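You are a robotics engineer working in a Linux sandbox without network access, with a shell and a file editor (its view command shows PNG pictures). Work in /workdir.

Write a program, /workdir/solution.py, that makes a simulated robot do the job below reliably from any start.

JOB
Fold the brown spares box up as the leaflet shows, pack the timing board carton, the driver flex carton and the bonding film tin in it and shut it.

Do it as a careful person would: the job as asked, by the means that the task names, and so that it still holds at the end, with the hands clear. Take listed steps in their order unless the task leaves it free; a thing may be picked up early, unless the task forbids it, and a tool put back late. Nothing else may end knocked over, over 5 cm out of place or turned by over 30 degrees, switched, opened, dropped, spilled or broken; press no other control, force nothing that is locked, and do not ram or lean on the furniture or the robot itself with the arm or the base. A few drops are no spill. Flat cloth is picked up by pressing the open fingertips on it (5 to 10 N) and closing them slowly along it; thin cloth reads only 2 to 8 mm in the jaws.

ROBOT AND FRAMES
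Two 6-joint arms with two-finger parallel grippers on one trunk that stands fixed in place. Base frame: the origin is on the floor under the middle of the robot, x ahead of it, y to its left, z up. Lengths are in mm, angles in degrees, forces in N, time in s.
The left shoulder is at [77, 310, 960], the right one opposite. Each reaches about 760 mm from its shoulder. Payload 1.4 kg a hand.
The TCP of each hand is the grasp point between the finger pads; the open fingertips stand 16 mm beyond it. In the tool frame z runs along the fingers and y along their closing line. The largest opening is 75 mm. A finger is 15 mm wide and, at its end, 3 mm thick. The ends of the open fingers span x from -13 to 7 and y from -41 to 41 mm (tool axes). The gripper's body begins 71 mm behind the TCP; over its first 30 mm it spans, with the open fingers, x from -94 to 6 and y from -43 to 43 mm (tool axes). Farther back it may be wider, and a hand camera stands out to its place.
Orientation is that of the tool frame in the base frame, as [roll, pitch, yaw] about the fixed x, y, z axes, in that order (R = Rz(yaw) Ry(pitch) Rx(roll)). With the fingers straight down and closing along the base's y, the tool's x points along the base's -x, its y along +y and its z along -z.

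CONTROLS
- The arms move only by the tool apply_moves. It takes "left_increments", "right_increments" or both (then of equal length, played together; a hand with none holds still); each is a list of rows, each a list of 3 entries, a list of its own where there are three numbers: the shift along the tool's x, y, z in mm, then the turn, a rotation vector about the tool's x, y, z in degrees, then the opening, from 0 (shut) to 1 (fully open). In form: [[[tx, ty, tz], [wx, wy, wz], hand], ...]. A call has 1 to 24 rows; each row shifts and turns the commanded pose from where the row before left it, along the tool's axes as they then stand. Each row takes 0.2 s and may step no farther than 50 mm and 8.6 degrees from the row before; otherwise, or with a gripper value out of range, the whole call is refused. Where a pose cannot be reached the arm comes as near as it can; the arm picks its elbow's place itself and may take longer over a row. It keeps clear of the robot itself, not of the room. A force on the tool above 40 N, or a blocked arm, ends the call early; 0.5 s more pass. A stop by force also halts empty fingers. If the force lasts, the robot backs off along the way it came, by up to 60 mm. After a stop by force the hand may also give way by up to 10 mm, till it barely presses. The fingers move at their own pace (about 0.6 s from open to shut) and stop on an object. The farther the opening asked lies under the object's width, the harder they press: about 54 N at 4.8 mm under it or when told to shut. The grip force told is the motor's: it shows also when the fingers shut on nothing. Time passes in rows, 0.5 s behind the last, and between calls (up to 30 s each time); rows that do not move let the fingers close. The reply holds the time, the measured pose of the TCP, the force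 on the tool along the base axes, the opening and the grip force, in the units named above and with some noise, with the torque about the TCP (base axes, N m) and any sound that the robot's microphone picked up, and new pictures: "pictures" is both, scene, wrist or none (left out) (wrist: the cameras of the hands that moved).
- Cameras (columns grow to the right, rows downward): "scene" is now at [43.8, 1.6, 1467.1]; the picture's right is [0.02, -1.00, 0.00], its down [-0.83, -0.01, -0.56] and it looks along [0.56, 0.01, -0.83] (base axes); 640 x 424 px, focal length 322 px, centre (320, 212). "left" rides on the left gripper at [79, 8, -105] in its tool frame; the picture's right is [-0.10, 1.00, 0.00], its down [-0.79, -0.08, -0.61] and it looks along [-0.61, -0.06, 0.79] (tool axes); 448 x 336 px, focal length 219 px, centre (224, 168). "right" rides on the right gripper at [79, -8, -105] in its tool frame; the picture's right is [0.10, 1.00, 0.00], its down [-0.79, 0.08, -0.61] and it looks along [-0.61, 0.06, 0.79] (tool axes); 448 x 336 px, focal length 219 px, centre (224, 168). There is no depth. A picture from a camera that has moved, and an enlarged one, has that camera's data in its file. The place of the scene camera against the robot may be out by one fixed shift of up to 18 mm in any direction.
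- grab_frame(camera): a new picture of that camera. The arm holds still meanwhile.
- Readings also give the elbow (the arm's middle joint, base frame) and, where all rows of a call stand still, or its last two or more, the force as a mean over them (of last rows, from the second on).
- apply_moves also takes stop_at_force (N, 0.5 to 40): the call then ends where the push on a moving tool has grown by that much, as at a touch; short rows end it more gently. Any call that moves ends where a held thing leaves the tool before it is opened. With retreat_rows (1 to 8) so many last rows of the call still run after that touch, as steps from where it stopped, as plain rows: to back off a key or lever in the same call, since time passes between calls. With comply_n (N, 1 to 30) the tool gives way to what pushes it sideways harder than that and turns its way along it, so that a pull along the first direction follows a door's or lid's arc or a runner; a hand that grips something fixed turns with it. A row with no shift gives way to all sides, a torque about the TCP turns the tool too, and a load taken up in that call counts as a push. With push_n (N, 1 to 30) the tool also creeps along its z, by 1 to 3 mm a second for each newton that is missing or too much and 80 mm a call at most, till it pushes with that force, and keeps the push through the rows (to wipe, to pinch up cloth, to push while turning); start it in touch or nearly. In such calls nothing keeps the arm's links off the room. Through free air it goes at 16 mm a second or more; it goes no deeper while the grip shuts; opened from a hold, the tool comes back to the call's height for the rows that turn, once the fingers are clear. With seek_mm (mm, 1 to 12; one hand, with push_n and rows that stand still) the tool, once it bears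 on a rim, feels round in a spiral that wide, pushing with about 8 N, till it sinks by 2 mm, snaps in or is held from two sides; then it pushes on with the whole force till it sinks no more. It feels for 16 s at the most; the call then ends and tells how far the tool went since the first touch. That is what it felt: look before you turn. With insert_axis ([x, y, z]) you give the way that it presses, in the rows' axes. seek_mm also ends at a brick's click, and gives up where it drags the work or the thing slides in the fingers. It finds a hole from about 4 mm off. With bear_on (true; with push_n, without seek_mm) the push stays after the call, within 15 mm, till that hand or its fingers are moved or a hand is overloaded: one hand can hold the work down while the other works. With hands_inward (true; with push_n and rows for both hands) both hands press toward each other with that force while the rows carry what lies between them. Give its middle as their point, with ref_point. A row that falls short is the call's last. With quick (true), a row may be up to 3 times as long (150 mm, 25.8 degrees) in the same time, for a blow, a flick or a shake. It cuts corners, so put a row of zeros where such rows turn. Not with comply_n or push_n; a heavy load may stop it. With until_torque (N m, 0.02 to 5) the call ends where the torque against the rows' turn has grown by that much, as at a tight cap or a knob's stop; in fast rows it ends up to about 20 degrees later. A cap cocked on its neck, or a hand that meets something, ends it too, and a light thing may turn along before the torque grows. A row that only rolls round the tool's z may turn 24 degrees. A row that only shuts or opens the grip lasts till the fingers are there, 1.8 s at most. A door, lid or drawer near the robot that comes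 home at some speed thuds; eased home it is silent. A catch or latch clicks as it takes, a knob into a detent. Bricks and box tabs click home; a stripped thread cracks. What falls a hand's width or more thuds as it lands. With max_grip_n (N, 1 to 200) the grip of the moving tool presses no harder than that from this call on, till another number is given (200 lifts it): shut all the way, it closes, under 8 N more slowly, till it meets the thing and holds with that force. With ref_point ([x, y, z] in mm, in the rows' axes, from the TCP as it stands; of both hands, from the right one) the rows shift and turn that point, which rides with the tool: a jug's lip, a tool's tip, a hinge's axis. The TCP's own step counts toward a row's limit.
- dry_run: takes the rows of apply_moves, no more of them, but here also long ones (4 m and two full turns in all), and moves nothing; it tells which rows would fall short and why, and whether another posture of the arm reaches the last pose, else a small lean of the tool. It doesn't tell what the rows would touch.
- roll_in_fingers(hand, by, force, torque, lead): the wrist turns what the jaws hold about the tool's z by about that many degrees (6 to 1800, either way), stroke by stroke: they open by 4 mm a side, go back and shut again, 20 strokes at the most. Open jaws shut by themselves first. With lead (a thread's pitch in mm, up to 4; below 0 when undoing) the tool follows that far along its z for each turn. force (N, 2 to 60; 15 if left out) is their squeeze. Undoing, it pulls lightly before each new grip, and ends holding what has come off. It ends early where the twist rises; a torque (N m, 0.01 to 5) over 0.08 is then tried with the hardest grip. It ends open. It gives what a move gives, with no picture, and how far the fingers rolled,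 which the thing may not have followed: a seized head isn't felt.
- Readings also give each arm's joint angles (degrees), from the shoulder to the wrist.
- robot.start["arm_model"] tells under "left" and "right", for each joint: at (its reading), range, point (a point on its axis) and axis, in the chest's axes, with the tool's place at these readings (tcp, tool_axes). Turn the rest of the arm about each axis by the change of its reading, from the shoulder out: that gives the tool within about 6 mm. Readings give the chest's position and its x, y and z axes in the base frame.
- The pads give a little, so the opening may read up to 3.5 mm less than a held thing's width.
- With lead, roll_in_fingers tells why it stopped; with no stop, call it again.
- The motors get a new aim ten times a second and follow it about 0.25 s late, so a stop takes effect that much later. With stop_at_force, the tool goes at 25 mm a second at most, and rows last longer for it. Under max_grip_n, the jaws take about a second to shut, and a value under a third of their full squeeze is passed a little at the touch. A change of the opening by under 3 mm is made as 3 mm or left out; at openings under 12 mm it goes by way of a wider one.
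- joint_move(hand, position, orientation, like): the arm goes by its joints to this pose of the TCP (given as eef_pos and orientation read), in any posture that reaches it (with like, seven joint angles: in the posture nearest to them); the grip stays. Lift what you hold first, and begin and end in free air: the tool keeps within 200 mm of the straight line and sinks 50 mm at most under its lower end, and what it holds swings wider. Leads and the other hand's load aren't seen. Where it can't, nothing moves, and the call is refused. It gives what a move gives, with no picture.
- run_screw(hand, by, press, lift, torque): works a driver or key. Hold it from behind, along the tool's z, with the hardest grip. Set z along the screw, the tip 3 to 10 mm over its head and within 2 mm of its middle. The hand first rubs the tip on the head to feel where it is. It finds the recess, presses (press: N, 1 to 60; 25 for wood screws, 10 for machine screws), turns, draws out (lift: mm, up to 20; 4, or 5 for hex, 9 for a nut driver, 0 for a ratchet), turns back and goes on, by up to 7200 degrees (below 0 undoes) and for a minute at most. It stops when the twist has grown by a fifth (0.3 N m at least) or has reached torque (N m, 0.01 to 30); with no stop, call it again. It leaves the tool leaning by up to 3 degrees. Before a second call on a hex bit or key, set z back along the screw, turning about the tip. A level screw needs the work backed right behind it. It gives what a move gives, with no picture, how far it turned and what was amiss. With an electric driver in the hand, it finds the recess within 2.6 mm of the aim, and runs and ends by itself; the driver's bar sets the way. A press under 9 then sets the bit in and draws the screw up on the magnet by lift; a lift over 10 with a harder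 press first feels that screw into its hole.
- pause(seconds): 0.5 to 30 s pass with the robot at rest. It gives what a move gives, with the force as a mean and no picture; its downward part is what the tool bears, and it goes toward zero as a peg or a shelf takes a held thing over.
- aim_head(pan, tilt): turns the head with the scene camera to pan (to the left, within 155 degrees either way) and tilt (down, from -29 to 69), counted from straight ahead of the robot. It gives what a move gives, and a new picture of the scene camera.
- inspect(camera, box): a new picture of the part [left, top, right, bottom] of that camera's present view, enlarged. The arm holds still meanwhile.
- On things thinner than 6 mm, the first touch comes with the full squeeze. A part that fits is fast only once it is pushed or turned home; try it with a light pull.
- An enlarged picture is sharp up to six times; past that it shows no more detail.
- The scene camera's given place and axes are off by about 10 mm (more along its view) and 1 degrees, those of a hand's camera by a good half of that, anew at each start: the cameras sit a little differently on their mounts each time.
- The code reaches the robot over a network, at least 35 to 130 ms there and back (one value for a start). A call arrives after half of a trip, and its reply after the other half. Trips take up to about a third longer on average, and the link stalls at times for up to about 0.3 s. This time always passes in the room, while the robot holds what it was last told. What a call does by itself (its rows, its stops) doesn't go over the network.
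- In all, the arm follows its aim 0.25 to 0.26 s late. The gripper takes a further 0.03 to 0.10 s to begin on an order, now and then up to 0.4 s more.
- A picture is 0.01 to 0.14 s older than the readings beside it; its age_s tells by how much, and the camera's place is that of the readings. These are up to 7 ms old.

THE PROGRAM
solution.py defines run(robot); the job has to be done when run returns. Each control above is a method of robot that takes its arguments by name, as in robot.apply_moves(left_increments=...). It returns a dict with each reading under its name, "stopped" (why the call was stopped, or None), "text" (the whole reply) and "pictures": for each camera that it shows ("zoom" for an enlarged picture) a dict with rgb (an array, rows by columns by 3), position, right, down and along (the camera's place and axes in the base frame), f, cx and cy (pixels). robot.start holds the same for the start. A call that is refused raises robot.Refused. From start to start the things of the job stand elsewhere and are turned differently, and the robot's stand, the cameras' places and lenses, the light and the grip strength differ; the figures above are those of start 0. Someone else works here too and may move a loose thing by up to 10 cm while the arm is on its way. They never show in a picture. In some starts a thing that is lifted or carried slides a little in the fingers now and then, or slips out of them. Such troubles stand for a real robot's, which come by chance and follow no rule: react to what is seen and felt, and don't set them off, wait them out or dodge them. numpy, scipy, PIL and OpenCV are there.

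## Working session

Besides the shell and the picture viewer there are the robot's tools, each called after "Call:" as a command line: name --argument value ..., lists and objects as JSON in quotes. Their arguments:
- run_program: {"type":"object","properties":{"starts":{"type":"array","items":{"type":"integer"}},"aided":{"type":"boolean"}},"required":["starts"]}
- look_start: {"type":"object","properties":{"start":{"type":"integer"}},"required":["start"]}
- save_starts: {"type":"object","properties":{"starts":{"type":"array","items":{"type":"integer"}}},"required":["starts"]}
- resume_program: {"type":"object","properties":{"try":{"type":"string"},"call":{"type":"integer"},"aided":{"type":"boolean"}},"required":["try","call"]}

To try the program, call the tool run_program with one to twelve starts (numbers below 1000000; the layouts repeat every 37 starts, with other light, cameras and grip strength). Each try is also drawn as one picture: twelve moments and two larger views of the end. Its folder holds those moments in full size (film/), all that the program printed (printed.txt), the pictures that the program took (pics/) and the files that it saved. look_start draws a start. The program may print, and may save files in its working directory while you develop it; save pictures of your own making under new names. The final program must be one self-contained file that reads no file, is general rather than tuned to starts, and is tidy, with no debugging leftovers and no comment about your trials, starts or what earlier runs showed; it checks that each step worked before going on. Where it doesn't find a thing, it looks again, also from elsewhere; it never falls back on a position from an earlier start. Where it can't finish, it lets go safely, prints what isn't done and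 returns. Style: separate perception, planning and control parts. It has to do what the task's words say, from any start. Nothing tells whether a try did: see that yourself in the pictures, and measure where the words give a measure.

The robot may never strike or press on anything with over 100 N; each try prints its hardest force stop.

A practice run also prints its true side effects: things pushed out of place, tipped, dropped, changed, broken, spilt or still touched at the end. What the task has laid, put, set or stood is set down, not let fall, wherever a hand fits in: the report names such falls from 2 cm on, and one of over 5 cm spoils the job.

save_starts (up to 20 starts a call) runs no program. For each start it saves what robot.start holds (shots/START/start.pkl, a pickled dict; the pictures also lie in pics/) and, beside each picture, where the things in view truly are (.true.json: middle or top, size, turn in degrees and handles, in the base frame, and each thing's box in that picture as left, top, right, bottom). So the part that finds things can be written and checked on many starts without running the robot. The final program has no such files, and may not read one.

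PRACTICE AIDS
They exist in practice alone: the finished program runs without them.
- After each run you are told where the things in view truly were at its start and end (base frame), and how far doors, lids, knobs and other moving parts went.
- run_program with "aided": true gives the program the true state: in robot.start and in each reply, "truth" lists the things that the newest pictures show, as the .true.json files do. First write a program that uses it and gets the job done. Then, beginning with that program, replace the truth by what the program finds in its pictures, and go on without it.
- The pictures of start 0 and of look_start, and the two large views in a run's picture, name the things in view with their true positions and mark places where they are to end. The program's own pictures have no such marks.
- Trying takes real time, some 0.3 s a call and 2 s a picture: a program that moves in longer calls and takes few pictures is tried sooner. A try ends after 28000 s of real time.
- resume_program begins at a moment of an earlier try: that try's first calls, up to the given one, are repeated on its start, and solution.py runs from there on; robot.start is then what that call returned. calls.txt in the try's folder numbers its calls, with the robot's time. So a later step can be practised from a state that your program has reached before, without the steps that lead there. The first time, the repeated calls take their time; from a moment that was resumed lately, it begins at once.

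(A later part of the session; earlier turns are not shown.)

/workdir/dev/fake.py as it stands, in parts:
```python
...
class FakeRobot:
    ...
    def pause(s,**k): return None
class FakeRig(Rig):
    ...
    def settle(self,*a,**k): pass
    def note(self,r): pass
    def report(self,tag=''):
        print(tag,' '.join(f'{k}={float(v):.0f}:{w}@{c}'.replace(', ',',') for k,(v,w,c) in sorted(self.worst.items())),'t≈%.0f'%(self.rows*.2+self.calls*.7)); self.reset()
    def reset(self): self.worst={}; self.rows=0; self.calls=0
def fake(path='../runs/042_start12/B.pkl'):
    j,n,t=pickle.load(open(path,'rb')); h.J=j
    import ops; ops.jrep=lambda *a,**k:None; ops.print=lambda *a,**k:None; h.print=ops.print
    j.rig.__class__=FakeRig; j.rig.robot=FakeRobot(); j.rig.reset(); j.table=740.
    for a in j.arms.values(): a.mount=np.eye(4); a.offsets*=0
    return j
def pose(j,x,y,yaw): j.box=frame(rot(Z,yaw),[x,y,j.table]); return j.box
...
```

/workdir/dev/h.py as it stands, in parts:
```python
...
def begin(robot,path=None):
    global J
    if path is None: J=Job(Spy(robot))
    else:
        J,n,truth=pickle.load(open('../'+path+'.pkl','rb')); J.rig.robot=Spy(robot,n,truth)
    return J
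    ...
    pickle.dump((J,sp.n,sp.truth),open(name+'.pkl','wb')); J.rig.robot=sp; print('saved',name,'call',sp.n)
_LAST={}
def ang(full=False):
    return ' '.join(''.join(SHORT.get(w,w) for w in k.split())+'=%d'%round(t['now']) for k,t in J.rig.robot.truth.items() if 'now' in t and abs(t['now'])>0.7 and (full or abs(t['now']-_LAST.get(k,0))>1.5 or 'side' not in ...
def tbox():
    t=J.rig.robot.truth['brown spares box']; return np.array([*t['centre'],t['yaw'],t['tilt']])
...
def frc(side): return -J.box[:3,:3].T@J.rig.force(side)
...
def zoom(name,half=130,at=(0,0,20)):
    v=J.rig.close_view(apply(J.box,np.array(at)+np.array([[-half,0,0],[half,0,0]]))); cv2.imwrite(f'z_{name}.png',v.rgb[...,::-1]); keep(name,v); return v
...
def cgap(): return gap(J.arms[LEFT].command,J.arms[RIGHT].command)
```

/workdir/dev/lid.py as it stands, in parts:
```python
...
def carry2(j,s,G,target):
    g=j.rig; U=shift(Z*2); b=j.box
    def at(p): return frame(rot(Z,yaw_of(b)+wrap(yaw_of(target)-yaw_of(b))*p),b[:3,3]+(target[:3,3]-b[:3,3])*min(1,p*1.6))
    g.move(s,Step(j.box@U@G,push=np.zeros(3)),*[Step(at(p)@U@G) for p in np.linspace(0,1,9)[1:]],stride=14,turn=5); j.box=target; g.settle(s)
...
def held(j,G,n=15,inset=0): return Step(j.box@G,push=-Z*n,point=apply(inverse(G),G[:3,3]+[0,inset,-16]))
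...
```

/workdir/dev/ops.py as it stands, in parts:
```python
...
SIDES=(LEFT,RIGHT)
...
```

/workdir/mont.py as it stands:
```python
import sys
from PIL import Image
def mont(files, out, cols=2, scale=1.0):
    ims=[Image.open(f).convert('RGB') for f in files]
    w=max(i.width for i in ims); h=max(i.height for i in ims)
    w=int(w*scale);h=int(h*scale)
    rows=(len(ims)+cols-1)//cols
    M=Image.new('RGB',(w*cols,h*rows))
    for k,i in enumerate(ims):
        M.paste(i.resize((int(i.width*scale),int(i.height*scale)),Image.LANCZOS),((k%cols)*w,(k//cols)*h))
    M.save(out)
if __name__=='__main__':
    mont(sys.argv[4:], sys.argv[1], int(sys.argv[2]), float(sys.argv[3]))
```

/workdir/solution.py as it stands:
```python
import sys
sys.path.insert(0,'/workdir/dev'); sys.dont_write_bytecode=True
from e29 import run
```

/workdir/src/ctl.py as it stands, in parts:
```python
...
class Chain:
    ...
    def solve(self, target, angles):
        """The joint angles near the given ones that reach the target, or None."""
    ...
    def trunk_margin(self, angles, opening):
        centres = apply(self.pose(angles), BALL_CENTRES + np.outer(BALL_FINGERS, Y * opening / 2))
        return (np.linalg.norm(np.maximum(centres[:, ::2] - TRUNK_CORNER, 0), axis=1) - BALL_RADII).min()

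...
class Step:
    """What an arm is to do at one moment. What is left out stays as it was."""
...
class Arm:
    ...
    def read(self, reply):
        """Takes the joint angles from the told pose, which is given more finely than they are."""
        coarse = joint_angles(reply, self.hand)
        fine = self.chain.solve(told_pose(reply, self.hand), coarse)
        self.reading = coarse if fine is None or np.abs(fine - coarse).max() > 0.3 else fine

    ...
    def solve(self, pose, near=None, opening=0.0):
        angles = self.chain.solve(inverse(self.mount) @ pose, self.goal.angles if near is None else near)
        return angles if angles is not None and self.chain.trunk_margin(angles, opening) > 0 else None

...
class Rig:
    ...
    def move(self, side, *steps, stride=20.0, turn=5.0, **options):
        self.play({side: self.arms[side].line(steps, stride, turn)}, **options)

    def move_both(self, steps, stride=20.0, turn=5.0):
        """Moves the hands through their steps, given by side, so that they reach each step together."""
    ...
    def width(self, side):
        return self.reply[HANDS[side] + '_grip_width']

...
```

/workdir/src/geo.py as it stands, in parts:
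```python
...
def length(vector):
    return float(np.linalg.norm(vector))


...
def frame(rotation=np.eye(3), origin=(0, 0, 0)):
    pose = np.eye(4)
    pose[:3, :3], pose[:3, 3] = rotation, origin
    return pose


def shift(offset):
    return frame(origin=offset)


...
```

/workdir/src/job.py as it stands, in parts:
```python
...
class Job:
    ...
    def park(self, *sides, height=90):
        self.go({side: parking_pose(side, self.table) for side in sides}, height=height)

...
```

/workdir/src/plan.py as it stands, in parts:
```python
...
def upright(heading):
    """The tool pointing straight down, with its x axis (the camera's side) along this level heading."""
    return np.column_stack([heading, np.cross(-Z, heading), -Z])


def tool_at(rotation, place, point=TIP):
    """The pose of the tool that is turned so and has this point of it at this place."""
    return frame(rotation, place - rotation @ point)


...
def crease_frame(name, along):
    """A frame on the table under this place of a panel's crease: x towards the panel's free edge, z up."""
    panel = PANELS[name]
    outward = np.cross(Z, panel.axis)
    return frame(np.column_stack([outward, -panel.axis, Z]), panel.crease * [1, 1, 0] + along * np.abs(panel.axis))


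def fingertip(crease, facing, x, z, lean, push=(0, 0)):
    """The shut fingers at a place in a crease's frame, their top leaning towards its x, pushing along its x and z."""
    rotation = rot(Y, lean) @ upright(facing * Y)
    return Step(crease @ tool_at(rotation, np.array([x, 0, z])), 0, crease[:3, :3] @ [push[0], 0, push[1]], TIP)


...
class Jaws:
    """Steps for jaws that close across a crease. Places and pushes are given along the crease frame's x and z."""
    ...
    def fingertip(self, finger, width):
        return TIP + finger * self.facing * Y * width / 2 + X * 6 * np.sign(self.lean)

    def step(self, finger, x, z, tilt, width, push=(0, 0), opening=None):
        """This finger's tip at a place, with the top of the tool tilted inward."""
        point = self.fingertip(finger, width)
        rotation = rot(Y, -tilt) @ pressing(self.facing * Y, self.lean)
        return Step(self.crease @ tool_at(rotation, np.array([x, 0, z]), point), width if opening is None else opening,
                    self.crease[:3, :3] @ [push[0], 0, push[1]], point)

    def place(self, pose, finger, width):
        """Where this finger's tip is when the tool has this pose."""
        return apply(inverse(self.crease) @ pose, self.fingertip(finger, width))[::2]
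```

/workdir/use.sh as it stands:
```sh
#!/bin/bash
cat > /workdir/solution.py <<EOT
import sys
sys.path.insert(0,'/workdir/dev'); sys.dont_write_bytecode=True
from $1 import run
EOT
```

View /workdir/tmp/m.png

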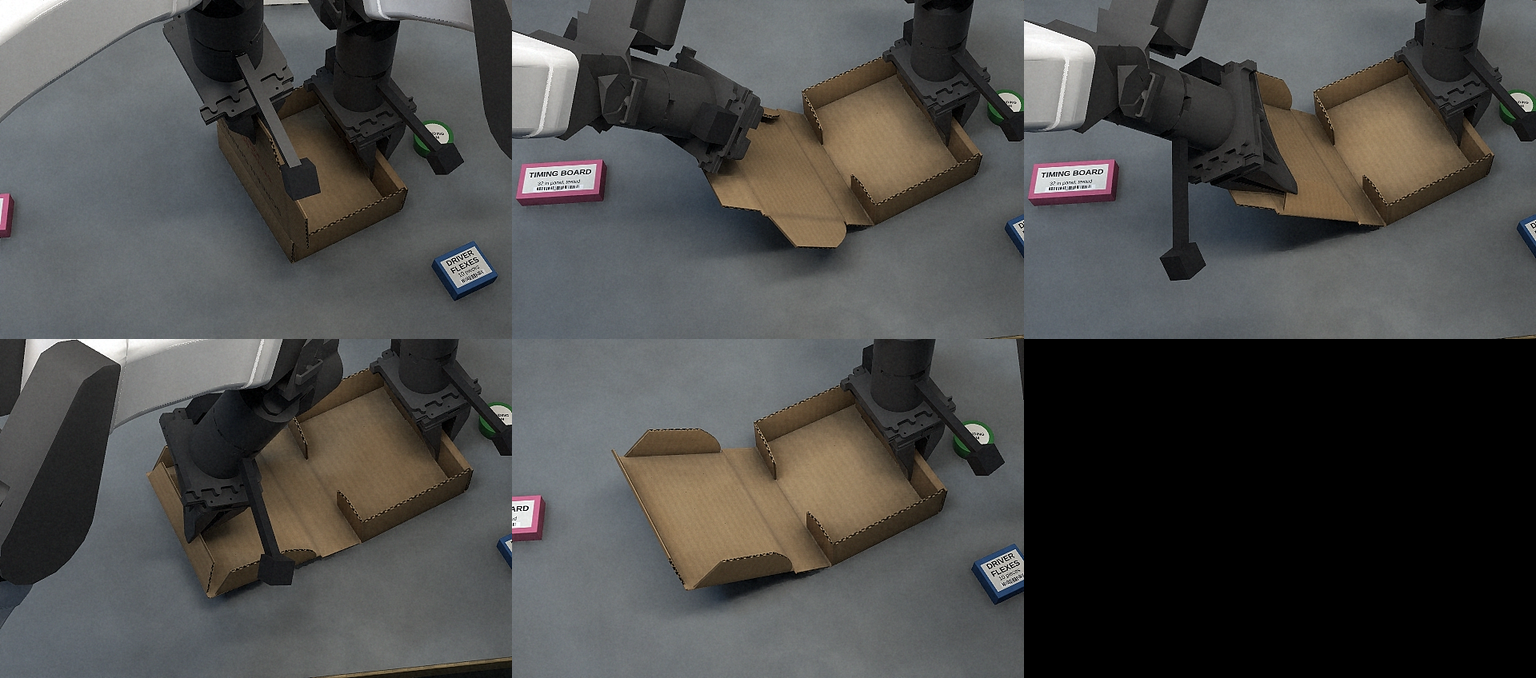

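```bash
cd /workdir; cat > dev/shut.py <<'EOT'
from lid import *
def v2(a): return np.array([cos(a),sin(a)])
def lid_point(b,lam,r): return np.array([0,CARD/2])+44.8*v2(b)+r*v2(b+lam)+CARD/2*v2(b+lam-90)
def flap_point(lam,phi,r,b=90):
    p=np.array([0,CARD/2])+44.8*v2(b)+128*v2(b+lam)+r*v2(b+lam+phi)+CARD/2*v2(b+lam+phi-90); return np.array([-138-p[0],p[1]])
def vblock(K,lam,N,Fr,r=55,zr=37):
    a=lid_point(90,lam,r); c=np.array([CARD/2,zr]); w=length(a-c); psi=np.degrees(np.arctan2(c[0]-a[0],a[1]-c[1]))
    st=K.step(INNER,*a,psi-90,w,N*v2(180+lam)+[-Fr,0]); st.point=K.fingertip((Fr-N)/max(Fr+N,1e-3) if Fr+N else INNER,w); return st
def shut(j,G,b0=31,phi0=53,sv=lambda n:0):
    g=j.rig; s=LEFT; h=RIGHT; r=55
    K=Jaws(j.box@crease_frame('back',0),1,0); F=Jaws(j.box@crease_frame('front',-30),-1,0)
    rp=lambda t:print(' ',t,K.place(j.arms[s].pose,INNER,g.width(s)),F.place(j.arms[h].pose,OUTER,g.width(h)),frc(s)[1:],frc(h)[1:],ang(),tbox(),cgap())
    P=lambda b,lam,psi,N=0,off=(0,0):K.step(INNER,*(lid_point(b,lam,r)+off),psi-90,0,N*v2(b+lam+90))
    psi=b0-22
    g.move(s,P(b0,0,psi,off=(110,0)),stride=25,turn=7.5); g.move(s,P(b0,0,psi,off=(10,-5)),stride=15); rp('under')
    g.move(s,*[P(b,0,psi+(20-psi)*(b-b0)/(90-b0),1.5) for b in np.linspace(b0,90,7)],P(90,8,20,4),P(90,17,20,4),stride=12); rp('up')
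    V=vblock(K,17,4,0); w=V.opening
    g.move(s,*[K.step(INNER,*lid_point(90,17,r),-72,x,4*v2(197)) for x in np.linspace(0,w,9)[1:]],V); rp('open')
    g.move(h,F.step(OUTER,1.4,12,0,22,(-3,0)),Step(),F.step(OUTER,1.4,36,0,22,(-3,0)),F.step(OUTER,1.4,36,-55,26,(-4,0)),turn=7); rp('stop'); zoom('stop',200,(0,0,70))
    g.move_both({s:[vblock(K,l,4,0) for l in (25,35,45,50)],h:[F.step(OUTER,1.4,36,-55,26,(-f,0)) for f in (4,3.5,2.5,2)]}); rp('50')
    F=Jaws(j.box@crease_frame('front',0),-1,0); T=lambda lam,phi,rf,N=0,off=(0,0):F.step(0,*(flap_point(lam,phi,rf)+off),-58,0,N*v2(270-lam))
    g.move(h,F.step(0,35,55,-55,0),T(64,phi0,25,off=(30,0))); g.move(s,vblock(K,57,3.5,0),vblock(K,64,3.5,0)); g.settle(h); rp('64'); zoom('64',200,(0,0,70)); sv('ready')
    seq=[(64,phi0,0),(64,phi0+8,4),(64,80,5),(64,95,5),(65,115,5)]
    g.move_both({s:[vblock(K,l,3,n) for l,p,n in seq],h:[T(l,p,25,n) for l,p,n in seq]},stride=6); rp('tucked'); zoom('tucked',200,(0,0,70))
    seq=[(71,113,5),(78,108,5)]
    g.move_both({s:[vblock(K,l,4,n) for l,p,n in seq],h:[T(l,p,24,n) for l,p,n in seq]},stride=6); rp('in')
    g.move_both({s:[vblock(K,79,5,1)],h:[T(78,108,24,0,(30,15))]},stride=8); rp('free')
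    g.move(s,vblock(K,85,7,1),vblock(K,90,10,1),Step(),stride=5); rp('down'); zoom('down',200,(0,0,70))
    g.move(h,F.step(0,10,75,-35,0),F.step(0,-22,58,-35,0),F.step(0,-22,47,-35,0,(0,-5)),F.step(0,-22,47,-35,0,(0,-14)),Step(),Step(),stride=10); rp('pressed')
    g.note(g.robot.pause(seconds=5)); rp('held')
    g.move(h,F.step(0,-22,50,-35,0),F.step(0,20,100,-35,0)); V=vblock(K,90,0,0); g.move(s,V,Step(V.pose@shift(-Z*70))); rp('off')
    g.note(g.robot.pause(seconds=10)); print(ang(True)); j.park(*SIDES,height=200); zoom('end',200,(0,0,70))
EOT
cat > dev/t23.py <<'EOT'
from fake import *
import shut as S; from shut import *
S.zoom=S.print=lambda *a,**k:0
j=fake('../runs/060_start12/seven.pkl'); g=j.rig; j.box[0,3]-=25; j.box[2,3]=740; g.reset()
try: shut(j,j.G,sv=g.report)
except Trouble as e: print(e,g.calls)
g.report()
EOT
cd dev; python3 t23.py; cat > e30.py <<'EOT'
from shut import *
def run(robot):
    j=begin(robot,'060_start12/seven'); shut(j,j.G,sv=save)
EOT
cd ..; ./use.sh e30
```

```text
the left hand cannot reach [398.  68. 789.] 1
 elbowl=80:0@0 gap=132:(1,1)@0 jointl=8:3@0 strain=-1:l@0 trunk=50:l@0 t≈3
```

```bash
cd /workdir/dev; cat > t24.py <<'EOT'
from fake import *
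from shut import *
j=fake('../runs/060_start12/seven.pkl'); g=j.rig; a=j.arms[LEFT]; print(a.chain.low,a.chain.high,a.goal.angles)
for C in ((465,-100,22),(465,-100,40),(420,-100,22),(420,-60,0)):
  pose(j,*C)
  for f in (1,-1):
    for lean in (0,20,-20):
      K=Jaws(j.box@crease_frame('back',0),f,lean); o=[]
      for b,lam,psi in ((31,0,9),(45,0,20),(90,0,20),(90,64,62),(90,90,81)):
        q=a.chain.solve(K.step(INNER,*lid_point(b,lam,55),psi-90,0).pose,a.chain.zero)
        o.append('--' if q is None else '%d(j%d)t%d'%(np.minimum(q-a.chain.low,a.chain.high-q).min(),np.minimum(q-a.chain.low,a.chain.high-q).argmin(),a.chain.trunk_margin(q,0)))
      print(C,f,lean,o)
EOT
python3 t24.py
```

```text
[-148.  -88.    2.  -88.    2. -118.] [173. 118. 175.  88. 178. 118.] [ 38.3  36.5  65.3  77.1 105.7  59.4]
(465, -100, 22) 1 0 ['1(j3)t90', '32(j3)t98', '40(j3)t127', '54(j3)t183', '--']
(465, -100, 22) 1 20 ['--', '10(j3)t74', '24(j3)t102', '51(j5)t145', '36(j3)t157']
(465, -100, 22) 1 -20 ['13(j4)t127', '21(j4)t135', '26(j4)t165', '24(j3)t228', '--']
(465, -100, 22) -1 0 ['--', '11(j5)t105', '15(j5)t132', '7(j5)t170', '7(j5)t182']
(465, -100, 22) -1 20 ['5(j5)t119', '--', '3(j5)t154', '--', '--']
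(465, -100, 22) -1 -20 ['--', '--', '18(j3)t120', '13(j5)t151', '12(j5)t161']
(465, -100, 40) 1 0 ['--', '6(j3)t37', '25(j3)t86', '38(j5)t174', '21(j3)t201']
(465, -100, 40) 1 20 ['--', '--', '20(j3)t75', '32(j5)t145', '27(j3)t168']
(465, -100, 40) 1 -20 ['--', '22(j3)t62', '36(j3)t112', '45(j5)t209', '--']
(465, -100, 40) -1 0 ['--', '0(j3)t54', '21(j3)t100', '27(j5)t164', '26(j3)t185']
(465, -100, 40) -1 20 ['--', '5(j3)t66', '23(j5)t113', '19(j5)t185', '19(j3)t210']
(465, -100, 40) -1 -20 ['--', '6(j3)t54', '25(j3)t99', '33(j5)t152', '25(j3)t169']
(420, -100, 22) 1 0 ['--', '22(j3)t53', '33(j3)t83', '54(j5)t142', '28(j3)t156']
(420, -100, 22) 1 20 ['--', '0(j3)t29', '18(j3)t58', '48(j5)t103', '44(j3)t113']
(420, -100, 22) 1 -20 ['14(j4)t82', '22(j4)t90', '28(j4)t121', '41(j3)t187', '--']
(420, -100, 22) -1 0 ['--', '2(j3)t60', '17(j5)t87', '10(j5)t126', '11(j5)t137']
(420, -100, 22) -1 20 ['--', '--', '7(j5)t110', '0(j5)t155', '3(j5)t168']
(420, -100, 22) -1 -20 ['--', '--', '13(j3)t75', '17(j5)t106', '17(j5)t116']
(420, -60, 0) 1 0 ['7(j4)t150', '19(j4)t150', '23(j4)t153', '47(j3)t166', '25(j3)t163']
(420, -60, 0) 1 20 ['11(j3)t112', '31(j4)t112', '39(j3)t113', '74(j5)t120', '55(j3)t116']
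(420, -60, 0) 1 -20 ['--', '3(j3)t198', '17(j4)t201', '--', '--']
(420, -60, 0) -1 0 ['--', '--', '--', '--', '--']
(420, -60, 0) -1 20 ['--', '--', '--', '--', '--']
(420, -60, 0) -1 -20 ['--', '--', '5(j5)t118', '--', '--']
```

```bash
cd /workdir/dev; sed -i "s/K=Jaws(j.box@crease_frame('back',0),1,0)/K=Jaws(j.box@crease_frame('back',0),1,12)/" shut.py
cat > t23.py <<'EOT'
from fake import *
import shut as S; from shut import *
S.zoom=S.print=lambda *a,**k:0
j=fake('../runs/060_start12/seven.pkl'); g=j.rig; j.box[0,3]-=25; j.box[2,3]=740; 
carry2(j,RIGHT,j.G,frame(rot(Z,0),[420,-60,740])); g.report()
try: shut(j,j.G,sv=g.report)
except Trouble as e: print(e,g.calls)
g.report()
EOT
python3 t23.py; cat > e30.py <<'EOT'
from shut import *
def run(robot):
    j=begin(robot,'060_start12/seven'); carry2(j,RIGHT,j.G,frame(rot(Z,0),[445,-60,j.table])); j.rig.move(RIGHT,held(j,j.G,15)); shut(j,j.G,sv=save)
EOT
```

```text
 elbowr=73:0@0 gap=47:(1,1)@0 jointr=36:3@0 strain=-5:r@0 trunk=127:r@0 t≈4
ready elbowl=78:0@0 elbowr=90:0@4 gap=63:(4,3)@2 jointl=6:4@1 jointr=29:4@6 strain=-4:r@4 trunk=120:l@0 t≈20
 elbowl=59:0@7 elbowr=74:0@7 gap=47:(4,4)@1 jointl=17:3@7 jointr=16:3@7 strain=-9:r@4 trunk=117:l@3 t≈20
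```

Call:
resume_program --try "060_start12" --call 279 --aided true

```text
start 12: the program ran to its end; ended at 652 s after 32 calls; force stops 0; side effects: none; picture: runs/061_start12/film.png
truly, at the start (base frame, mm): brown spares box middle [407.0, 56.0, 741.0], turned -94.0 degrees; timing board carton middle [461.0, 271.0, 749.0], turned -92.0 degrees; brown spares box inside top [408.0, 56.0, 743.0], turned -94.0 degrees; driver flex carton middle [341.0, -255.0, 749.0], turned -70.0 degrees; bonding film tin middle [511.0, -257.0, 749.0], turned -98.0 degrees; brown spares box front wall middle [315.0, 63.0, 741.0], turned to -0.0 degrees (shut 90.0, open 0.0); brown spares box wall top middle [289.0, 65.0, 741.0], turned to -0.0 degrees (shut 90.0, open 0.0); brown spares box inner wall middle [264.0, 66.0, 741.0], turned to 0.0 degrees (shut 90.0, open 0.0); brown spares box left front ear middle [321.0, 172.0, 741.0], turned to -0.0 degrees (shut 90.0, open 0.0); brown spares box left side middle [415.0, 165.0, 741.0], turned to 0.0 degrees (shut 90.0, open 0.0); brown spares box right front ear middle [304.0, -46.0, 741.0], turned to -0.0 degrees (shut 90.0, open 0.0); brown spares box right side middle [398.0, -53.0, 741.0], turned to 0.0 degrees (shut 90.0, open 0.0); brown spares box back wall middle [498.0, 49.0, 741.0], turned to -0.0 degrees (shut 90.0, open 0.0); brown spares box left back ear middle [506.0, 158.0, 741.0], turned to 0.0 degrees (shut 90.0, open 0.0); brown spares box right back ear middle [489.0, -60.0, 741.0], turned to 0.0 degrees (shut 90.0, open 0.0); brown spares box lid middle [584.0, 43.0, 741.0], turned to 0.0 degrees (shut 90.0, open 0.0)
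truly, at the end (base frame, mm): brown spares box middle [437.0, -43.0, 741.0], turned 0.0 degrees; timing board carton middle [461.0, 271.0, 749.0], turned -92.0 degrees; brown spares box inside top [437.0, -41.0, 743.0], turned 0.0 degrees; driver flex carton middle [341.0, -255.0, 749.0], turned -70.0 degrees; bonding film tin middle [511.0, -257.0, 749.0], turned -98.0 degrees; brown spares box lid flap middle [436.0, 196.0, 807.0], turned to 61.9 degrees (shut 90.0, open 0.0); brown spares box left lid wing middle [355.0, 129.0, 789.0], turned to 90.3 degrees (shut 90.0, open 0.0); brown spares box lid middle [437.0, 131.0, 772.0], turned to -0.5 degrees (shut 90.0, open 0.0); brown spares box wall top middle [437.0, -109.0, 787.0], turned to 87.9 degrees (shut 90.0, open 0.0); brown spares box front wall middle [437.0, -112.0, 764.0], turned to 89.3 degrees (shut 90.0, open 0.0); brown spares box inner wall middle [437.0, -105.0, 765.0], turned to 91.2 degrees (shut 90.0, open 0.0); brown spares box right lid wing middle [519.0, 129.0, 789.0], turned to 89.8 degrees (shut 90.0, open 0.0)
truly, parts that move: brown spares box front wall turns from 90 (shut) to 0 (open) degrees: -0 at the start, -0 to 90.7 on the way, 89.3 at the end; brown spares box wall top turns from 90 (shut) to 0 (open) degrees: -0 at the start, -0 to 90.7 on the way, 87.9 at the end; brown spares box inner wall turns from 90 (shut) to 0 (open) degrees: 0 at the start, 0 to 110.3 on the way, 91.2 at the end; brown spares box left front ear turns from 90 (shut) to 0 (open) degrees: -0 at the start, -0 to 90.1 on the way, 89.6 at the end; brown spares box left side turns from 90 (shut) to 0 (open) degrees: 0 at the start, 0 to 92 on the way, 91 at the end; brown spares box right front ear turns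 from 90 (shut) to 0 (open) degrees: -0 at the start, -0 to 94.4 on the way, 89.6 at the end; brown spares box right side turns from 90 (shut) to 0 (open) degrees: 0 at the start, 0 to 89.3 on the way, 89.3 at the end; brown spares box back wall turns from 90 (shut) to 0 (open) degrees: -0 at the start, -0.6 to 44.6 on the way, 16.4 at the end
  under [98.3 47.2] [0.9 6.6] [-1.9 -0.5] [  0.5 -15.8] f=90 top=89 inner=91 Lfear=90 Lside=91 Rfear=90 Rside=89 b=3 Lbear=90 Rbear=86 lid=-4 Llidwing=90 Rlidwing=90 lidflap=72 [434. -62. 741.   1.   0.] (186, (4, 3))
  up [-24.1  96.2] [1.  6.6] [ 0.  -1.2] [  0.1 -15.8] f=90 top=89 inner=91 b=18 Llidwing=90 Rlidwing=90 lidflap=72 [434. -62. 742.   1.   0.] (62, (4, 1))
  open [-24.7  92.7] [1.  6.6] [0.9 0.8] [  0.1 -15.5] f=90 top=89 inner=91 b=16 lid=-1 Llidwing=90 Rlidwing=90 lidflap=72 [434. -62. 742.   0.   0.] (79, (4, 3))
  stop [-24.7  92.4] [-8.8 40.4] [-0.1 -1.3] [-0.6 -0.3] f=89 top=88 inner=91 b=17 lid=-1 Llidwing=90 Rlidwing=90 lidflap=72 [437. -43. 741.   0.   0.] (110, (4, 4))
  50 [-43.1  66.8] [-5.6 39.6] [-0.2  0.3] [ 1.1 -0.2] f=89 top=88 inner=91 b=17 lid=-1 Llidwing=90 Rlidwing=90 lidflap=72 [437. -43. 741.   0.   0.] (102, (4, 4))
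  64 [-48.5  56.6] [30.3 92.5] [-1.  -0.1] [0.8 0.7] f=89 top=88 inner=91 b=17 lid=-1 Llidwing=90 Rlidwing=90 lidflap=72 [437. -43. 741.   0.   0.] (147, (4, 4))
saved ready call 297
  tucked [-68.3  69.3] [-29.7  72. ] [-0.3 -0.5] [ 0.5 -1.2] f=89 top=88 inner=91 b=17 lid=-1 Llidwing=90 Rlidwing=90 lidflap=72 [437. -43. 741.   0.   0.] (50, (4, 4))
  in [-78.6  59.1] [-26.   50.2] [-1.6 -0.3] [ 0.  -0.3] f=89 top=88 inner=91 b=17 lid=-1 Llidwing=90 Rlidwing=90 lidflap=72 [437. -43. 741.   0.   0.] (51, (4, 4))
  free [-55.8  40.2] [16.  67.1] [-1.6 -0.4] [-1.1 -0.7] f=89 top=88 inner=91 b=17 lid=-1 Llidwing=90 Rlidwing=90 lidflap=72 [437. -43. 741.   0.   0.] (128, (4, 4))
  down [-33.9   6.7] [15.8 67.4] [-1.2 -0.5] [0.4 1.5] f=89 top=88 inner=91 b=16 Llidwing=90 Rlidwing=90 lidflap=72 [437. -43. 747.   0.   5.] (114, (3, 4))
  pressed [-33.7   6.7] [6.2 1.4] [-1.8 -1.3] [-0.5 -4.8] f=89 top=88 inner=91 b=16 Llidwing=90 Rlidwing=90 lidflap=72 [437. -43. 747.   0.   5.] (92, (1, 1))
  held [-33.7   6.6] [6.2 1.4] [-1.1 -0.3] [-0.6 -4.4] f=89 top=88 inner=91 b=16 Llidwing=90 Rlidwing=90 lidflap=72 [437. -43. 748.   0.   5.] (92, (1, 1))
  off [-41.4 111.9] [21.1 99.1] [0.9 0.4] [0.6 1.1] f=89 top=88 inner=91 b=16 Llidwing=90 Rlidwing=90 lidflap=72 [437. -43. 741.   0.   0.] (128, (4, 4))
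f=89 top=88 inner=91 Lfear=90 Lside=91 Rfear=90 Rside=89 b=16 Lbear=89 Rbear=86 Llidwing=90 Rlidwing=90 lidflap=72
```

```bash
cd /workdir/dev; python3 - <<'EOT'
s=open('shut.py').read()
s=s.replace("g.move(s,P(b0,0,psi,off=(110,0)),stride=25,turn=7.5);","g.move(s,P(b0,0,60,off=(125,130)),P(b0,0,psi+10,off=(125,30)),P(b0,0,psi,off=(90,0)),stride=25,turn=7.5);")
open('shut.py','w').write(s)
s=open('h.py').read()
s=s.replace("""(full or abs(t['now']-_LAST.get(k,0))>1.5 or 'side' not in k and 'ear' not in k) and not (not full and _LAST.update({k:t['now']})))""","""(full or abs(t['now']-_LAST.get(k,0))>1.5 or k.strip() in WATCH) and not (not full and _LAST.update({k:t['now']})))""").replace("_LAST={}","_LAST={}; WATCH=set()")
open('h.py','w').write(s)
EOT
python3 t23.py; sed -i "s/def run(robot):/WATCH.update(['back wall','lid','lid flap'])\ndef run(robot):/" e30.py
```

```text
 elbowr=73:0@0 gap=47:(1,1)@0 jointr=36:3@0 strain=-5:r@0 trunk=127:r@0 t≈4
ready elbowl=75:0@0 elbowr=90:0@4 gap=63:(4,3)@2 jointl=6:4@0 jointr=29:4@6 strain=-4:r@4 trunk=120:r@4 t≈20
 elbowl=59:0@7 elbowr=74:0@7 gap=47:(4,4)@1 jointl=17:3@7 jointr=16:3@7 strain=-9:r@4 trunk=117:l@3 t≈20
```

Call:
resume_program --try "060_start12" --call 279 --aided true

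```text
start 12: the program ran to its end; ended at 652 s after 33 calls; force stops 0; side effects: none; picture: runs/062_start12/film.png
truly, at the start (base frame, mm): brown spares box middle [407.0, 56.0, 741.0], turned -94.0 degrees; timing board carton middle [461.0, 271.0, 749.0], turned -92.0 degrees; brown spares box inside top [408.0, 56.0, 743.0], turned -94.0 degrees; driver flex carton middle [341.0, -255.0, 749.0], turned -70.0 degrees; bonding film tin middle [511.0, -257.0, 749.0], turned -98.0 degrees; brown spares box front wall middle [315.0, 63.0, 741.0], turned to -0.0 degrees (shut 90.0, open 0.0); brown spares box wall top middle [289.0, 65.0, 741.0], turned to -0.0 degrees (shut 90.0, open 0.0); brown spares box inner wall middle [264.0, 66.0, 741.0], turned to 0.0 degrees (shut 90.0, open 0.0); brown spares box left front ear middle [321.0, 172.0, 741.0], turned to -0.0 degrees (shut 90.0, open 0.0); brown spares box left side middle [415.0, 165.0, 741.0], turned to 0.0 degrees (shut 90.0, open 0.0); brown spares box right front ear middle [304.0, -46.0, 741.0], turned to -0.0 degrees (shut 90.0, open 0.0); brown spares box right side middle [398.0, -53.0, 741.0], turned to 0.0 degrees (shut 90.0, open 0.0); brown spares box back wall middle [498.0, 49.0, 741.0], turned to -0.0 degrees (shut 90.0, open 0.0); brown spares box left back ear middle [506.0, 158.0, 741.0], turned to 0.0 degrees (shut 90.0, open 0.0); brown spares box right back ear middle [489.0, -60.0, 741.0], turned to 0.0 degrees (shut 90.0, open 0.0); brown spares box lid middle [584.0, 43.0, 741.0], turned to 0.0 degrees (shut 90.0, open 0.0)
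truly, at the end (base frame, mm): brown spares box middle [430.0, -85.0, 741.0], turned 3.0 degrees; timing board carton middle [461.0, 271.0, 749.0], turned -92.0 degrees; brown spares box inside top [430.0, -83.0, 743.0], turned 3.0 degrees; driver flex carton middle [341.0, -255.0, 749.0], turned -70.0 degrees; bonding film tin middle [511.0, -257.0, 749.0], turned -98.0 degrees; brown spares box wall top middle [433.0, -151.0, 787.0], turned to 87.8 degrees (shut 90.0, open 0.0); brown spares box front wall middle [433.0, -154.0, 764.0], turned to 89.4 degrees (shut 90.0, open 0.0); brown spares box inner wall middle [433.0, -147.0, 765.0], turned to 91.3 degrees (shut 90.0, open 0.0); brown spares box left side middle [344.0, -89.0, 764.0], turned to 90.9 degrees (shut 90.0, open 0.0); brown spares box left lid wing middle [345.0, -32.0, 834.0], turned to 90.3 degrees (shut 90.0, open 0.0); brown spares box lid flap middle [427.0, -36.0, 915.0], turned to -18.0 degrees (shut 90.0, open 0.0)
truly, parts that move: brown spares box front wall turns from 90 (shut) to 0 (open) degrees: -0 at the start, -0 to 90.5 on the way, 89.4 at the end; brown spares box wall top turns from 90 (shut) to 0 (open) degrees: -0 at the start, -0 to 90.6 on the way, 87.8 at the end; brown spares box inner wall turns from 90 (shut) to 0 (open) degrees: 0 at the start, 0 to 91.3 on the way, 91.3 at the end; brown spares box left front ear turns from 90 (shut) to 0 (open) degrees: -0 at the start, -0 to 89.9 on the way, 89.6 at the end; brown spares box left side turns from 90 (shut) to 0 (open) degrees: 0 at the start, 0 to 91 on the way, 90.9 at the end; brown spares box right front ear turns from 90 (shut) to 0 (open) degrees: -0 at the start, -0 to -0 on the way, -0 at the end; brown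 spares box right side turns from 90 (shut) to 0 (open) degrees: 0 at the start, 0 to 89.3 on the way, 89.3 at the end; brown spares box back wall turns from 90 (shut) to 0 (open) degrees: -0 at the start, -0 to 90.6 on the way, 63 at the end
  under [92.8 45.9] [0.1 6.6] [ 0.  -0.7] [ -0.1 -15.9] f=90 top=89 inner=91 Lfear=90 Lside=91 Rfear=90 Rside=89 b=29 Lbear=90 Rbear=86 Llidwing=90 Rlidwing=90 lidflap=53 [438. -61. 742.   0.   0.] (188, (4, 3))
  up [-18.6  98.5] [0.1 6.5] [-2.7 -2.2] [  0.4 -15.2] b=91 lid=19 lidflap=53 [438. -61. 743.   0.   1.] (63, (4, 1))
  open [-14.6  97.9] [0.4 6.5] [-5.6 -3.4] [  0.7 -16.6] b=91 Rbear=90 lid=16 lidflap=53 [438. -61. 742.   0.   1.] (80, (4, 3))
  stop [-15.6  97.9] [ 0.4 36.6] [-2.6 -1. ] [1.6 0.3] b=90 lid=16 lidflap=53 [432. -63. 742.  -4.   1.] (110, (4, 4))
  50 [-42.4  77.5] [ 1.8 34.2] [-2.1 -1.7] [-0.4 -0.9] b=91 lid=52 lidflap=49 [434. -65. 741.  -7.   0.] (102, (4, 4))
  64 [-52.9  67.7] [30.5 92.1] [-1.5 -2.2] [ 0.1 -1.4] b=91 lid=63 lidflap=49 [434. -71. 741.  -7.   0.] (143, (4, 4))
saved ready call 298
  tucked [-60.1  71.8] [-22.4  65.2] [-4.  -2.6] [ 2.7 -1.2] b=90 lid=61 lidflap=131 [434. -75. 741.  -6.   0.] (51, (4, 4))
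  in [-72.3  63.1] [-17.3  41.3] [-3.4 -2. ] [ 1.7 -0.1] b=90 lid=71 lidflap=131 [434. -82. 741.  -5.   0.] (51, (4, 4))
  free [-71.1  64.9] [20.7 56.3] [-2.4 -6.1] [1.3 2.5] b=89 lid=70 lidflap=68 [437. -83. 741.  -4.   0.] (129, (4, 4))
  down [-69.1  59.3] [29.3 51. ] [ -2.3 -11.3] [3.8 3.4] b=86 lid=82 lidflap=37 [438. -82. 742.  -3.   1.] (114, (3, 4))
  pressed [-59.1  43.1] [-0.3 48.7] [ -0.3 -10. ] [  6.2 -21.6] b=87 lid=96 lidflap=-73 [439. -68. 741.  -2.   0.] (92, (1, 1))
  held [-58.8  43.1] [-0.5 48.7] [ -2.5 -10.8] [  6.1 -21.2] b=87 lid=96 lidflap=-73 [439. -68. 741.  -2.   0.] (92, (1, 1))
  off [-40.6 109.7] [ 19.3 101.3] [ 1.6 -0.6] [0.1 1. ] top=88 b=63 Rbear=88 lid=60 lidflap=-19 [430. -83. 741.   2.   0.] (128, (4, 4))
f=89 top=88 inner=91 Lfear=90 Lside=91 Rfear=90 Rside=89 b=63 Lbear=89 Rbear=88 lid=60 Llidwing=90 Rlidwing=90 lidflap=-19
```

```bash
cd /workdir/dev; cat > e31.py <<'EOT'
from shut import *
WATCH.update(['back wall','lid','lid flap'])
def run(robot):
    j=begin(robot,'062_start12/ready'); g=j.rig; s=LEFT; h=RIGHT
    j.box=frame(rot(Z,-5),[443,-68,j.table])
    K=Jaws(j.box@crease_frame('back',0),1,12); F=Jaws(j.box@crease_frame('front',0),-1,0)
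    rp=lambda t:print(' ',t,K.place(j.arms[s].pose,INNER,g.width(s)),F.place(j.arms[h].pose,OUTER,g.width(h)),frc(s)[1:],frc(h)[1:],ang(),tbox(),cgap())
    T=lambda x,z,n=0,w=38:F.step(INNER,x,z,-63,w,(-n,0))
    g.move_both({s:[vblock(K,64,3,0)],h:[T(22,92)]}); rp('ready')
    g.move_both({s:[vblock(K,64,3,n) for n in (0,1,2,4)],h:[T(2,86,2),T(-8,76,3),T(-16,68,4),T(-16,64,7)]},stride=6); rp('tucked'); zoom('tucked',200,(0,0,70))
    g.move_both({s:[vblock(K,l,n,4) for l,n in ((70,5),(76,8),(79,8))],h:[T(-16,64,7)]*3},stride=6); rp('in'); zoom('in',200,(0,0,70))
    g.move_both({s:[vblock(K,79,8,0)],h:[T(10,72)]},stride=8); rp('free')
    g.move(s,vblock(K,85,8,0),vblock(K,90,10,0),Step(),stride=5); rp('down'); zoom('down',200,(0,0,70))
    g.move(h,F.step(0,10,75,-35,0),F.step(0,-25,58,-35,0),F.step(0,-25,47,-35,0,(0,-5)),F.step(0,-25,47,-35,0,(0,-14)),Step(),Step(),stride=10); rp('pressed')
    g.note(g.robot.pause(seconds=5)); rp('held')
    g.move(h,F.step(0,-22,50,-35,0),F.step(0,20,100,-35,0)); V=vblock(K,90,0,0); g.move(s,V,Step(V.pose@shift(-Z*70))); rp('off')
    g.note(g.robot.pause(seconds=10)); print(ang(True)); j.park(*SIDES,height=200); zoom('end',200,(0,0,70)); print(ang(True))
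EOT
cd ..; ./use.sh e31
```

```text
(no output)
```

Call:
resume_program --try "062_start12" --call 298 --aided true

```text
start 12: the program ran to its end; ended at 652 s after 15 calls; force stops 0; side effects: none; picture: runs/063_start12/film.png
truly, at the start (base frame, mm): brown spares box middle [407.0, 56.0, 741.0], turned -94.0 degrees; timing board carton middle [461.0, 271.0, 749.0], turned -92.0 degrees; brown spares box inside top [408.0, 56.0, 743.0], turned -94.0 degrees; driver flex carton middle [341.0, -255.0, 749.0], turned -70.0 degrees; bonding film tin middle [511.0, -257.0, 749.0], turned -98.0 degrees; brown spares box front wall middle [315.0, 63.0, 741.0], turned to -0.0 degrees (shut 90.0, open 0.0); brown spares box wall top middle [289.0, 65.0, 741.0], turned to -0.0 degrees (shut 90.0, open 0.0); brown spares box inner wall middle [264.0, 66.0, 741.0], turned to 0.0 degrees (shut 90.0, open 0.0); brown spares box left front ear middle [321.0, 172.0, 741.0], turned to -0.0 degrees (shut 90.0, open 0.0); brown spares box left side middle [415.0, 165.0, 741.0], turned to 0.0 degrees (shut 90.0, open 0.0); brown spares box right front ear middle [304.0, -46.0, 741.0], turned to -0.0 degrees (shut 90.0, open 0.0); brown spares box right side middle [398.0, -53.0, 741.0], turned to 0.0 degrees (shut 90.0, open 0.0); brown spares box back wall middle [498.0, 49.0, 741.0], turned to -0.0 degrees (shut 90.0, open 0.0); brown spares box left back ear middle [506.0, 158.0, 741.0], turned to 0.0 degrees (shut 90.0, open 0.0); brown spares box right back ear middle [489.0, -60.0, 741.0], turned to 0.0 degrees (shut 90.0, open 0.0); brown spares box lid middle [584.0, 43.0, 741.0], turned to 0.0 degrees (shut 90.0, open 0.0)
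truly, at the end (base frame, mm): brown spares box middle [431.0, -73.0, 741.0], turned -5.0 degrees; timing board carton middle [461.0, 271.0, 749.0], turned -92.0 degrees; brown spares box inside top [431.0, -71.0, 743.0], turned -5.0 degrees; driver flex carton middle [341.0, -255.0, 749.0], turned -70.0 degrees; bonding film tin middle [511.0, -257.0, 749.0], turned -98.0 degrees; brown spares box wall top middle [425.0, -139.0, 787.0], turned to 87.8 degrees (shut 90.0, open 0.0); brown spares box front wall middle [424.0, -142.0, 764.0], turned to 89.4 degrees (shut 90.0, open 0.0); brown spares box inner wall middle [425.0, -135.0, 765.0], turned to 91.7 degrees (shut 90.0, open 0.0); brown spares box lid flap middle [425.0, -131.0, 762.0], turned to 83.5 degrees (shut 90.0, open 0.0); brown spares box left side middle [345.0, -65.0, 764.0], turned to 90.9 degrees (shut 90.0, open 0.0); brown spares box left lid wing middle [350.0, -60.0, 766.0], turned to 90.3 degrees (shut 90.0, open 0.0)
truly, parts that move: brown spares box front wall turns from 90 (shut) to 0 (open) degrees: -0 at the start, -0 to 90.5 on the way, 89.4 at the end; brown spares box wall top turns from 90 (shut) to 0 (open) degrees: -0 at the start, -0 to 90.6 on the way, 87.8 at the end; brown spares box inner wall turns from 90 (shut) to 0 (open) degrees: 0 at the start, 0 to 91.7 on the way, 91.7 at the end; brown spares box left front ear turns from 90 (shut) to 0 (open) degrees: -0 at the start, -0 to 89.9 on the way, 89.6 at the end; brown spares box left side turns from 90 (shut) to 0 (open) degrees: 0 at the start, 0 to 91 on the way, 90.9 at the end; brown spares box right front ear turns from 90 (shut) to 0 (open) degrees: -0 at the start, -0 to -0 on the way, -0 at the end; brown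 spares box right side turns from 90 (shut) to 0 (open) degrees: 0 at the start, 0 to 89.3 on the way, 89.3 at the end; brown spares box back wall turns from 90 (shut) to 0 (open) degrees: -0 at the start, -0 to 90.6 on the way, 87.4 at the end
  ready [-50.6  64.7] [41.2 56.1] [-1.2 -2.6] [1.2 0.7] f=89 top=88 inner=91 Lfear=90 Lside=91 Rfear=90 Rside=89 b=90 Lbear=90 Rbear=90 lid=67 Llidwing=90 Rlidwing=90 lidflap=49 [435. -75. 741.  -7.   0.] (143, (4, 4))
  tucked [-48.1  63.3] [ 2.6 31. ] [-6.9 -4.1] [ 7.1 -0.8] b=86 lid=75 lidflap=101 [435. -72. 741.  -6.   0.] (63, (4, 4))
  in [-51.1  53.5] [ 4.  27.5] [-8.2 -7.4] [7.2 0.6] b=86 lid=86 lidflap=91 [437. -69. 741.  -5.   0.] (71, (4, 4))
  free [-55.1  42.7] [26.5 37.5] [-0.4 -5.2] [-0.6  0.9] b=87 lid=96 lidflap=83 [431. -73. 741.  -5.   0.] (139, (3, 4))
  down [-55.4  43.6] [26.4 37.6] [ -2.4 -10.4] [-0.1  0.4] b=87 lid=96 lidflap=83 [431. -73. 741.  -5.   0.] (124, (3, 4))
  pressed [-55.4  43.5] [-19.7  42.2] [-1.2 -9.2] [  1.3 -16.8] b=87 lid=96 lidflap=83 [431. -73. 741.  -5.   0.] (93, (1, 1))
  held [-55.5  43.4] [-19.7  42.2] [ -1.1 -10.3] [  0.4 -16.3] b=87 lid=96 lidflap=83 [431. -73. 741.  -5.   0.] (93, (1, 1))
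  off [-44.2 111.9] [19.5 98.9] [1.2 0.1] [-0.8  1.6] b=87 lid=96 lidflap=84 [431. -73. 741.  -5.   0.] (128, (4, 4))
f=89 top=88 inner=92 Lfear=90 Lside=91 Rfear=90 Rside=89 b=87 Lbear=89 Rbear=89 lid=96 Llidwing=90 Rlidwing=90 lidflap=84
f=89 top=88 inner=92 Lfear=90 Lside=91 Rfear=90 Rside=89 b=87 Lbear=89 Rbear=89 lid=96 Llidwing=90 Rlidwing=90 lidflap=84
```

```bash
cd /workdir; python3 mont.py tmp/m.png 3 0.8 runs/062_start12/z_{stop,64}.png runs/063_start12/z_{tucked,in,down,end}.png; grep -a -A3 "^--- 30[23]" runs/063_start12/text.txt | cut -c1-400; tail -3 runs/063_start12/log.txt | cut -c1-200
```

```text
--- 302
clock: 618.7
left_eef_pos: [432.8, -19.2, 799.4]
left_orientation: [-159.9, 9.3, 177.3]
312 apply_moves t=651.7 rows=23 f=89 top=88 inner=92 Lfear=90 Lside=91 Rfear=90 Rside=89 b=87 Lbear=89 Rbear=89 lid=96 Llidwing=90 Rlidwing=90 lidflap=84
    left q[-30.1  -0.8 109.4  72.7  90.5 -31.5] strain[-0.3 -0.6  0.7 -0.3  0.4 -0.5] F[-1.2 -0.4 -0.4] w57.9
    right q[-34.1  -0.9 109.8  69.1  88.3 -35.5] strain[ 0.3 -0.5  0.1  0.5  0.7  0.2] F[-0.9  0.1 -0.5] w0.0
```

View /workdir/tmp/m.png

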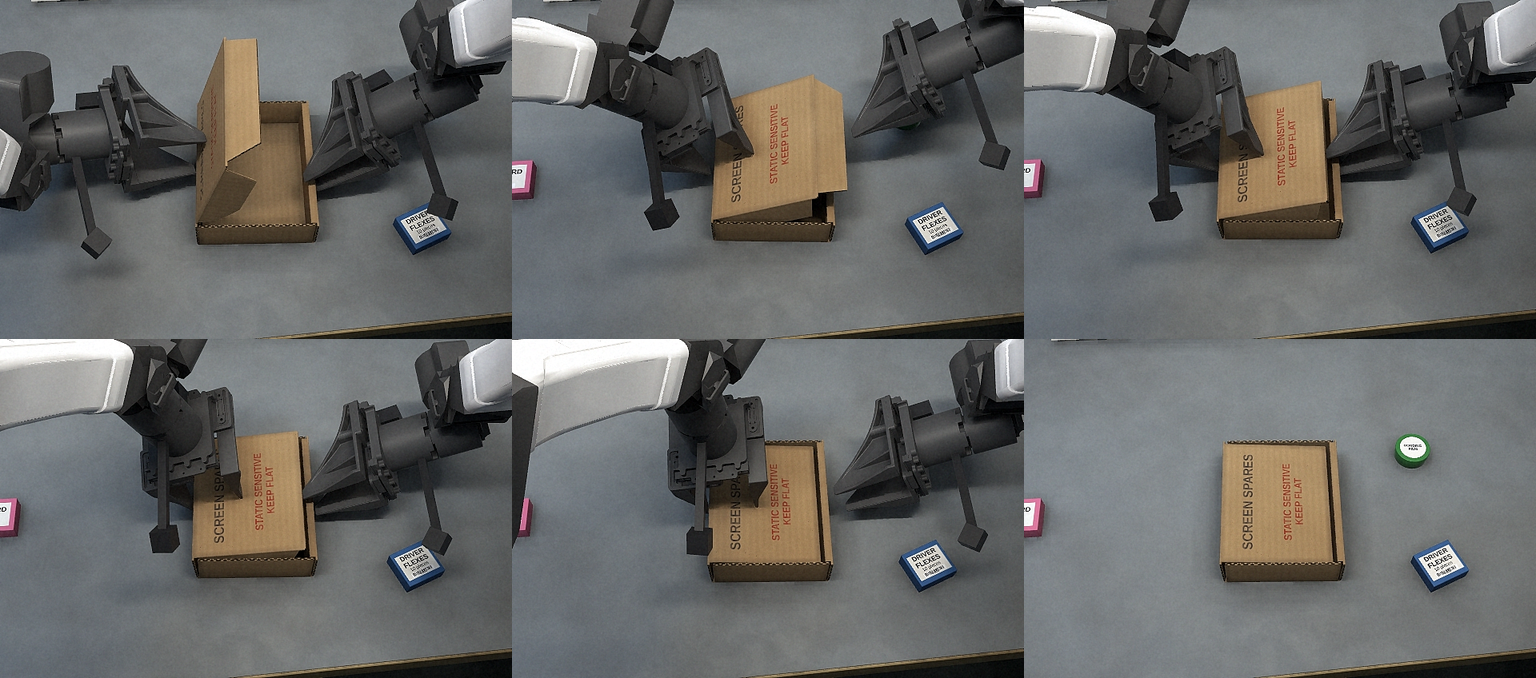

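```bash
cd /workdir/dev; python3 - <<'EOT'
s=open('e31.py').read()
i=s.index("    g.move_both({s:[vblock(K,79,8,0)]")
s=s[:i]+'''    g.move_both({s:[vblock(K,79,3,3),vblock(K,79,3,0)],h:[T(-16,64,5),T(10,72)]},stride=8); rp('free')
    V=vblock(K,79,0,0); g.move(s,V,Step(V.pose@shift(-Z*40))); rp('left off'); g.note(g.robot.pause(seconds=10)); rp('10 s')
    g.move(s,V,vblock(K,80,4,0),stride=8); rp('left on')
    P=lambda z,n=0:Step(j.box@tool_at(upright(-X)@rot(Z,0),np.array([0,-60,z])),12,-Z*n,TIP)
    g.move(h,F.step(0,10,95,-25,0),F.step(0,-9,80,-20,8),F.step(0,-9,47,-20,8,(0,-3)),F.step(0,-9,47,-20,8,(0,-10)),stride=8); rp('pressed'); zoom('pressed',200,(0,0,70))
    g.move(s,vblock(K,88,0,0),Step(V.pose@shift(-Z*60))); g.move(h,F.step(0,-9,50,-20,8),F.step(0,20,100,-35,8)); rp('off')
    for k in range(3): g.note(g.robot.pause(seconds=30)); print({k:round(t['now'],1) for k,t in g.robot.truth.items() if k in WATCH})
    j.park(*SIDES,height=200); zoom('end',200,(0,0,70)); print(ang(True))
'''
open('e32.py','w').write(s)
EOT
cd ..; ./use.sh e32
```

```text
(no output)
```

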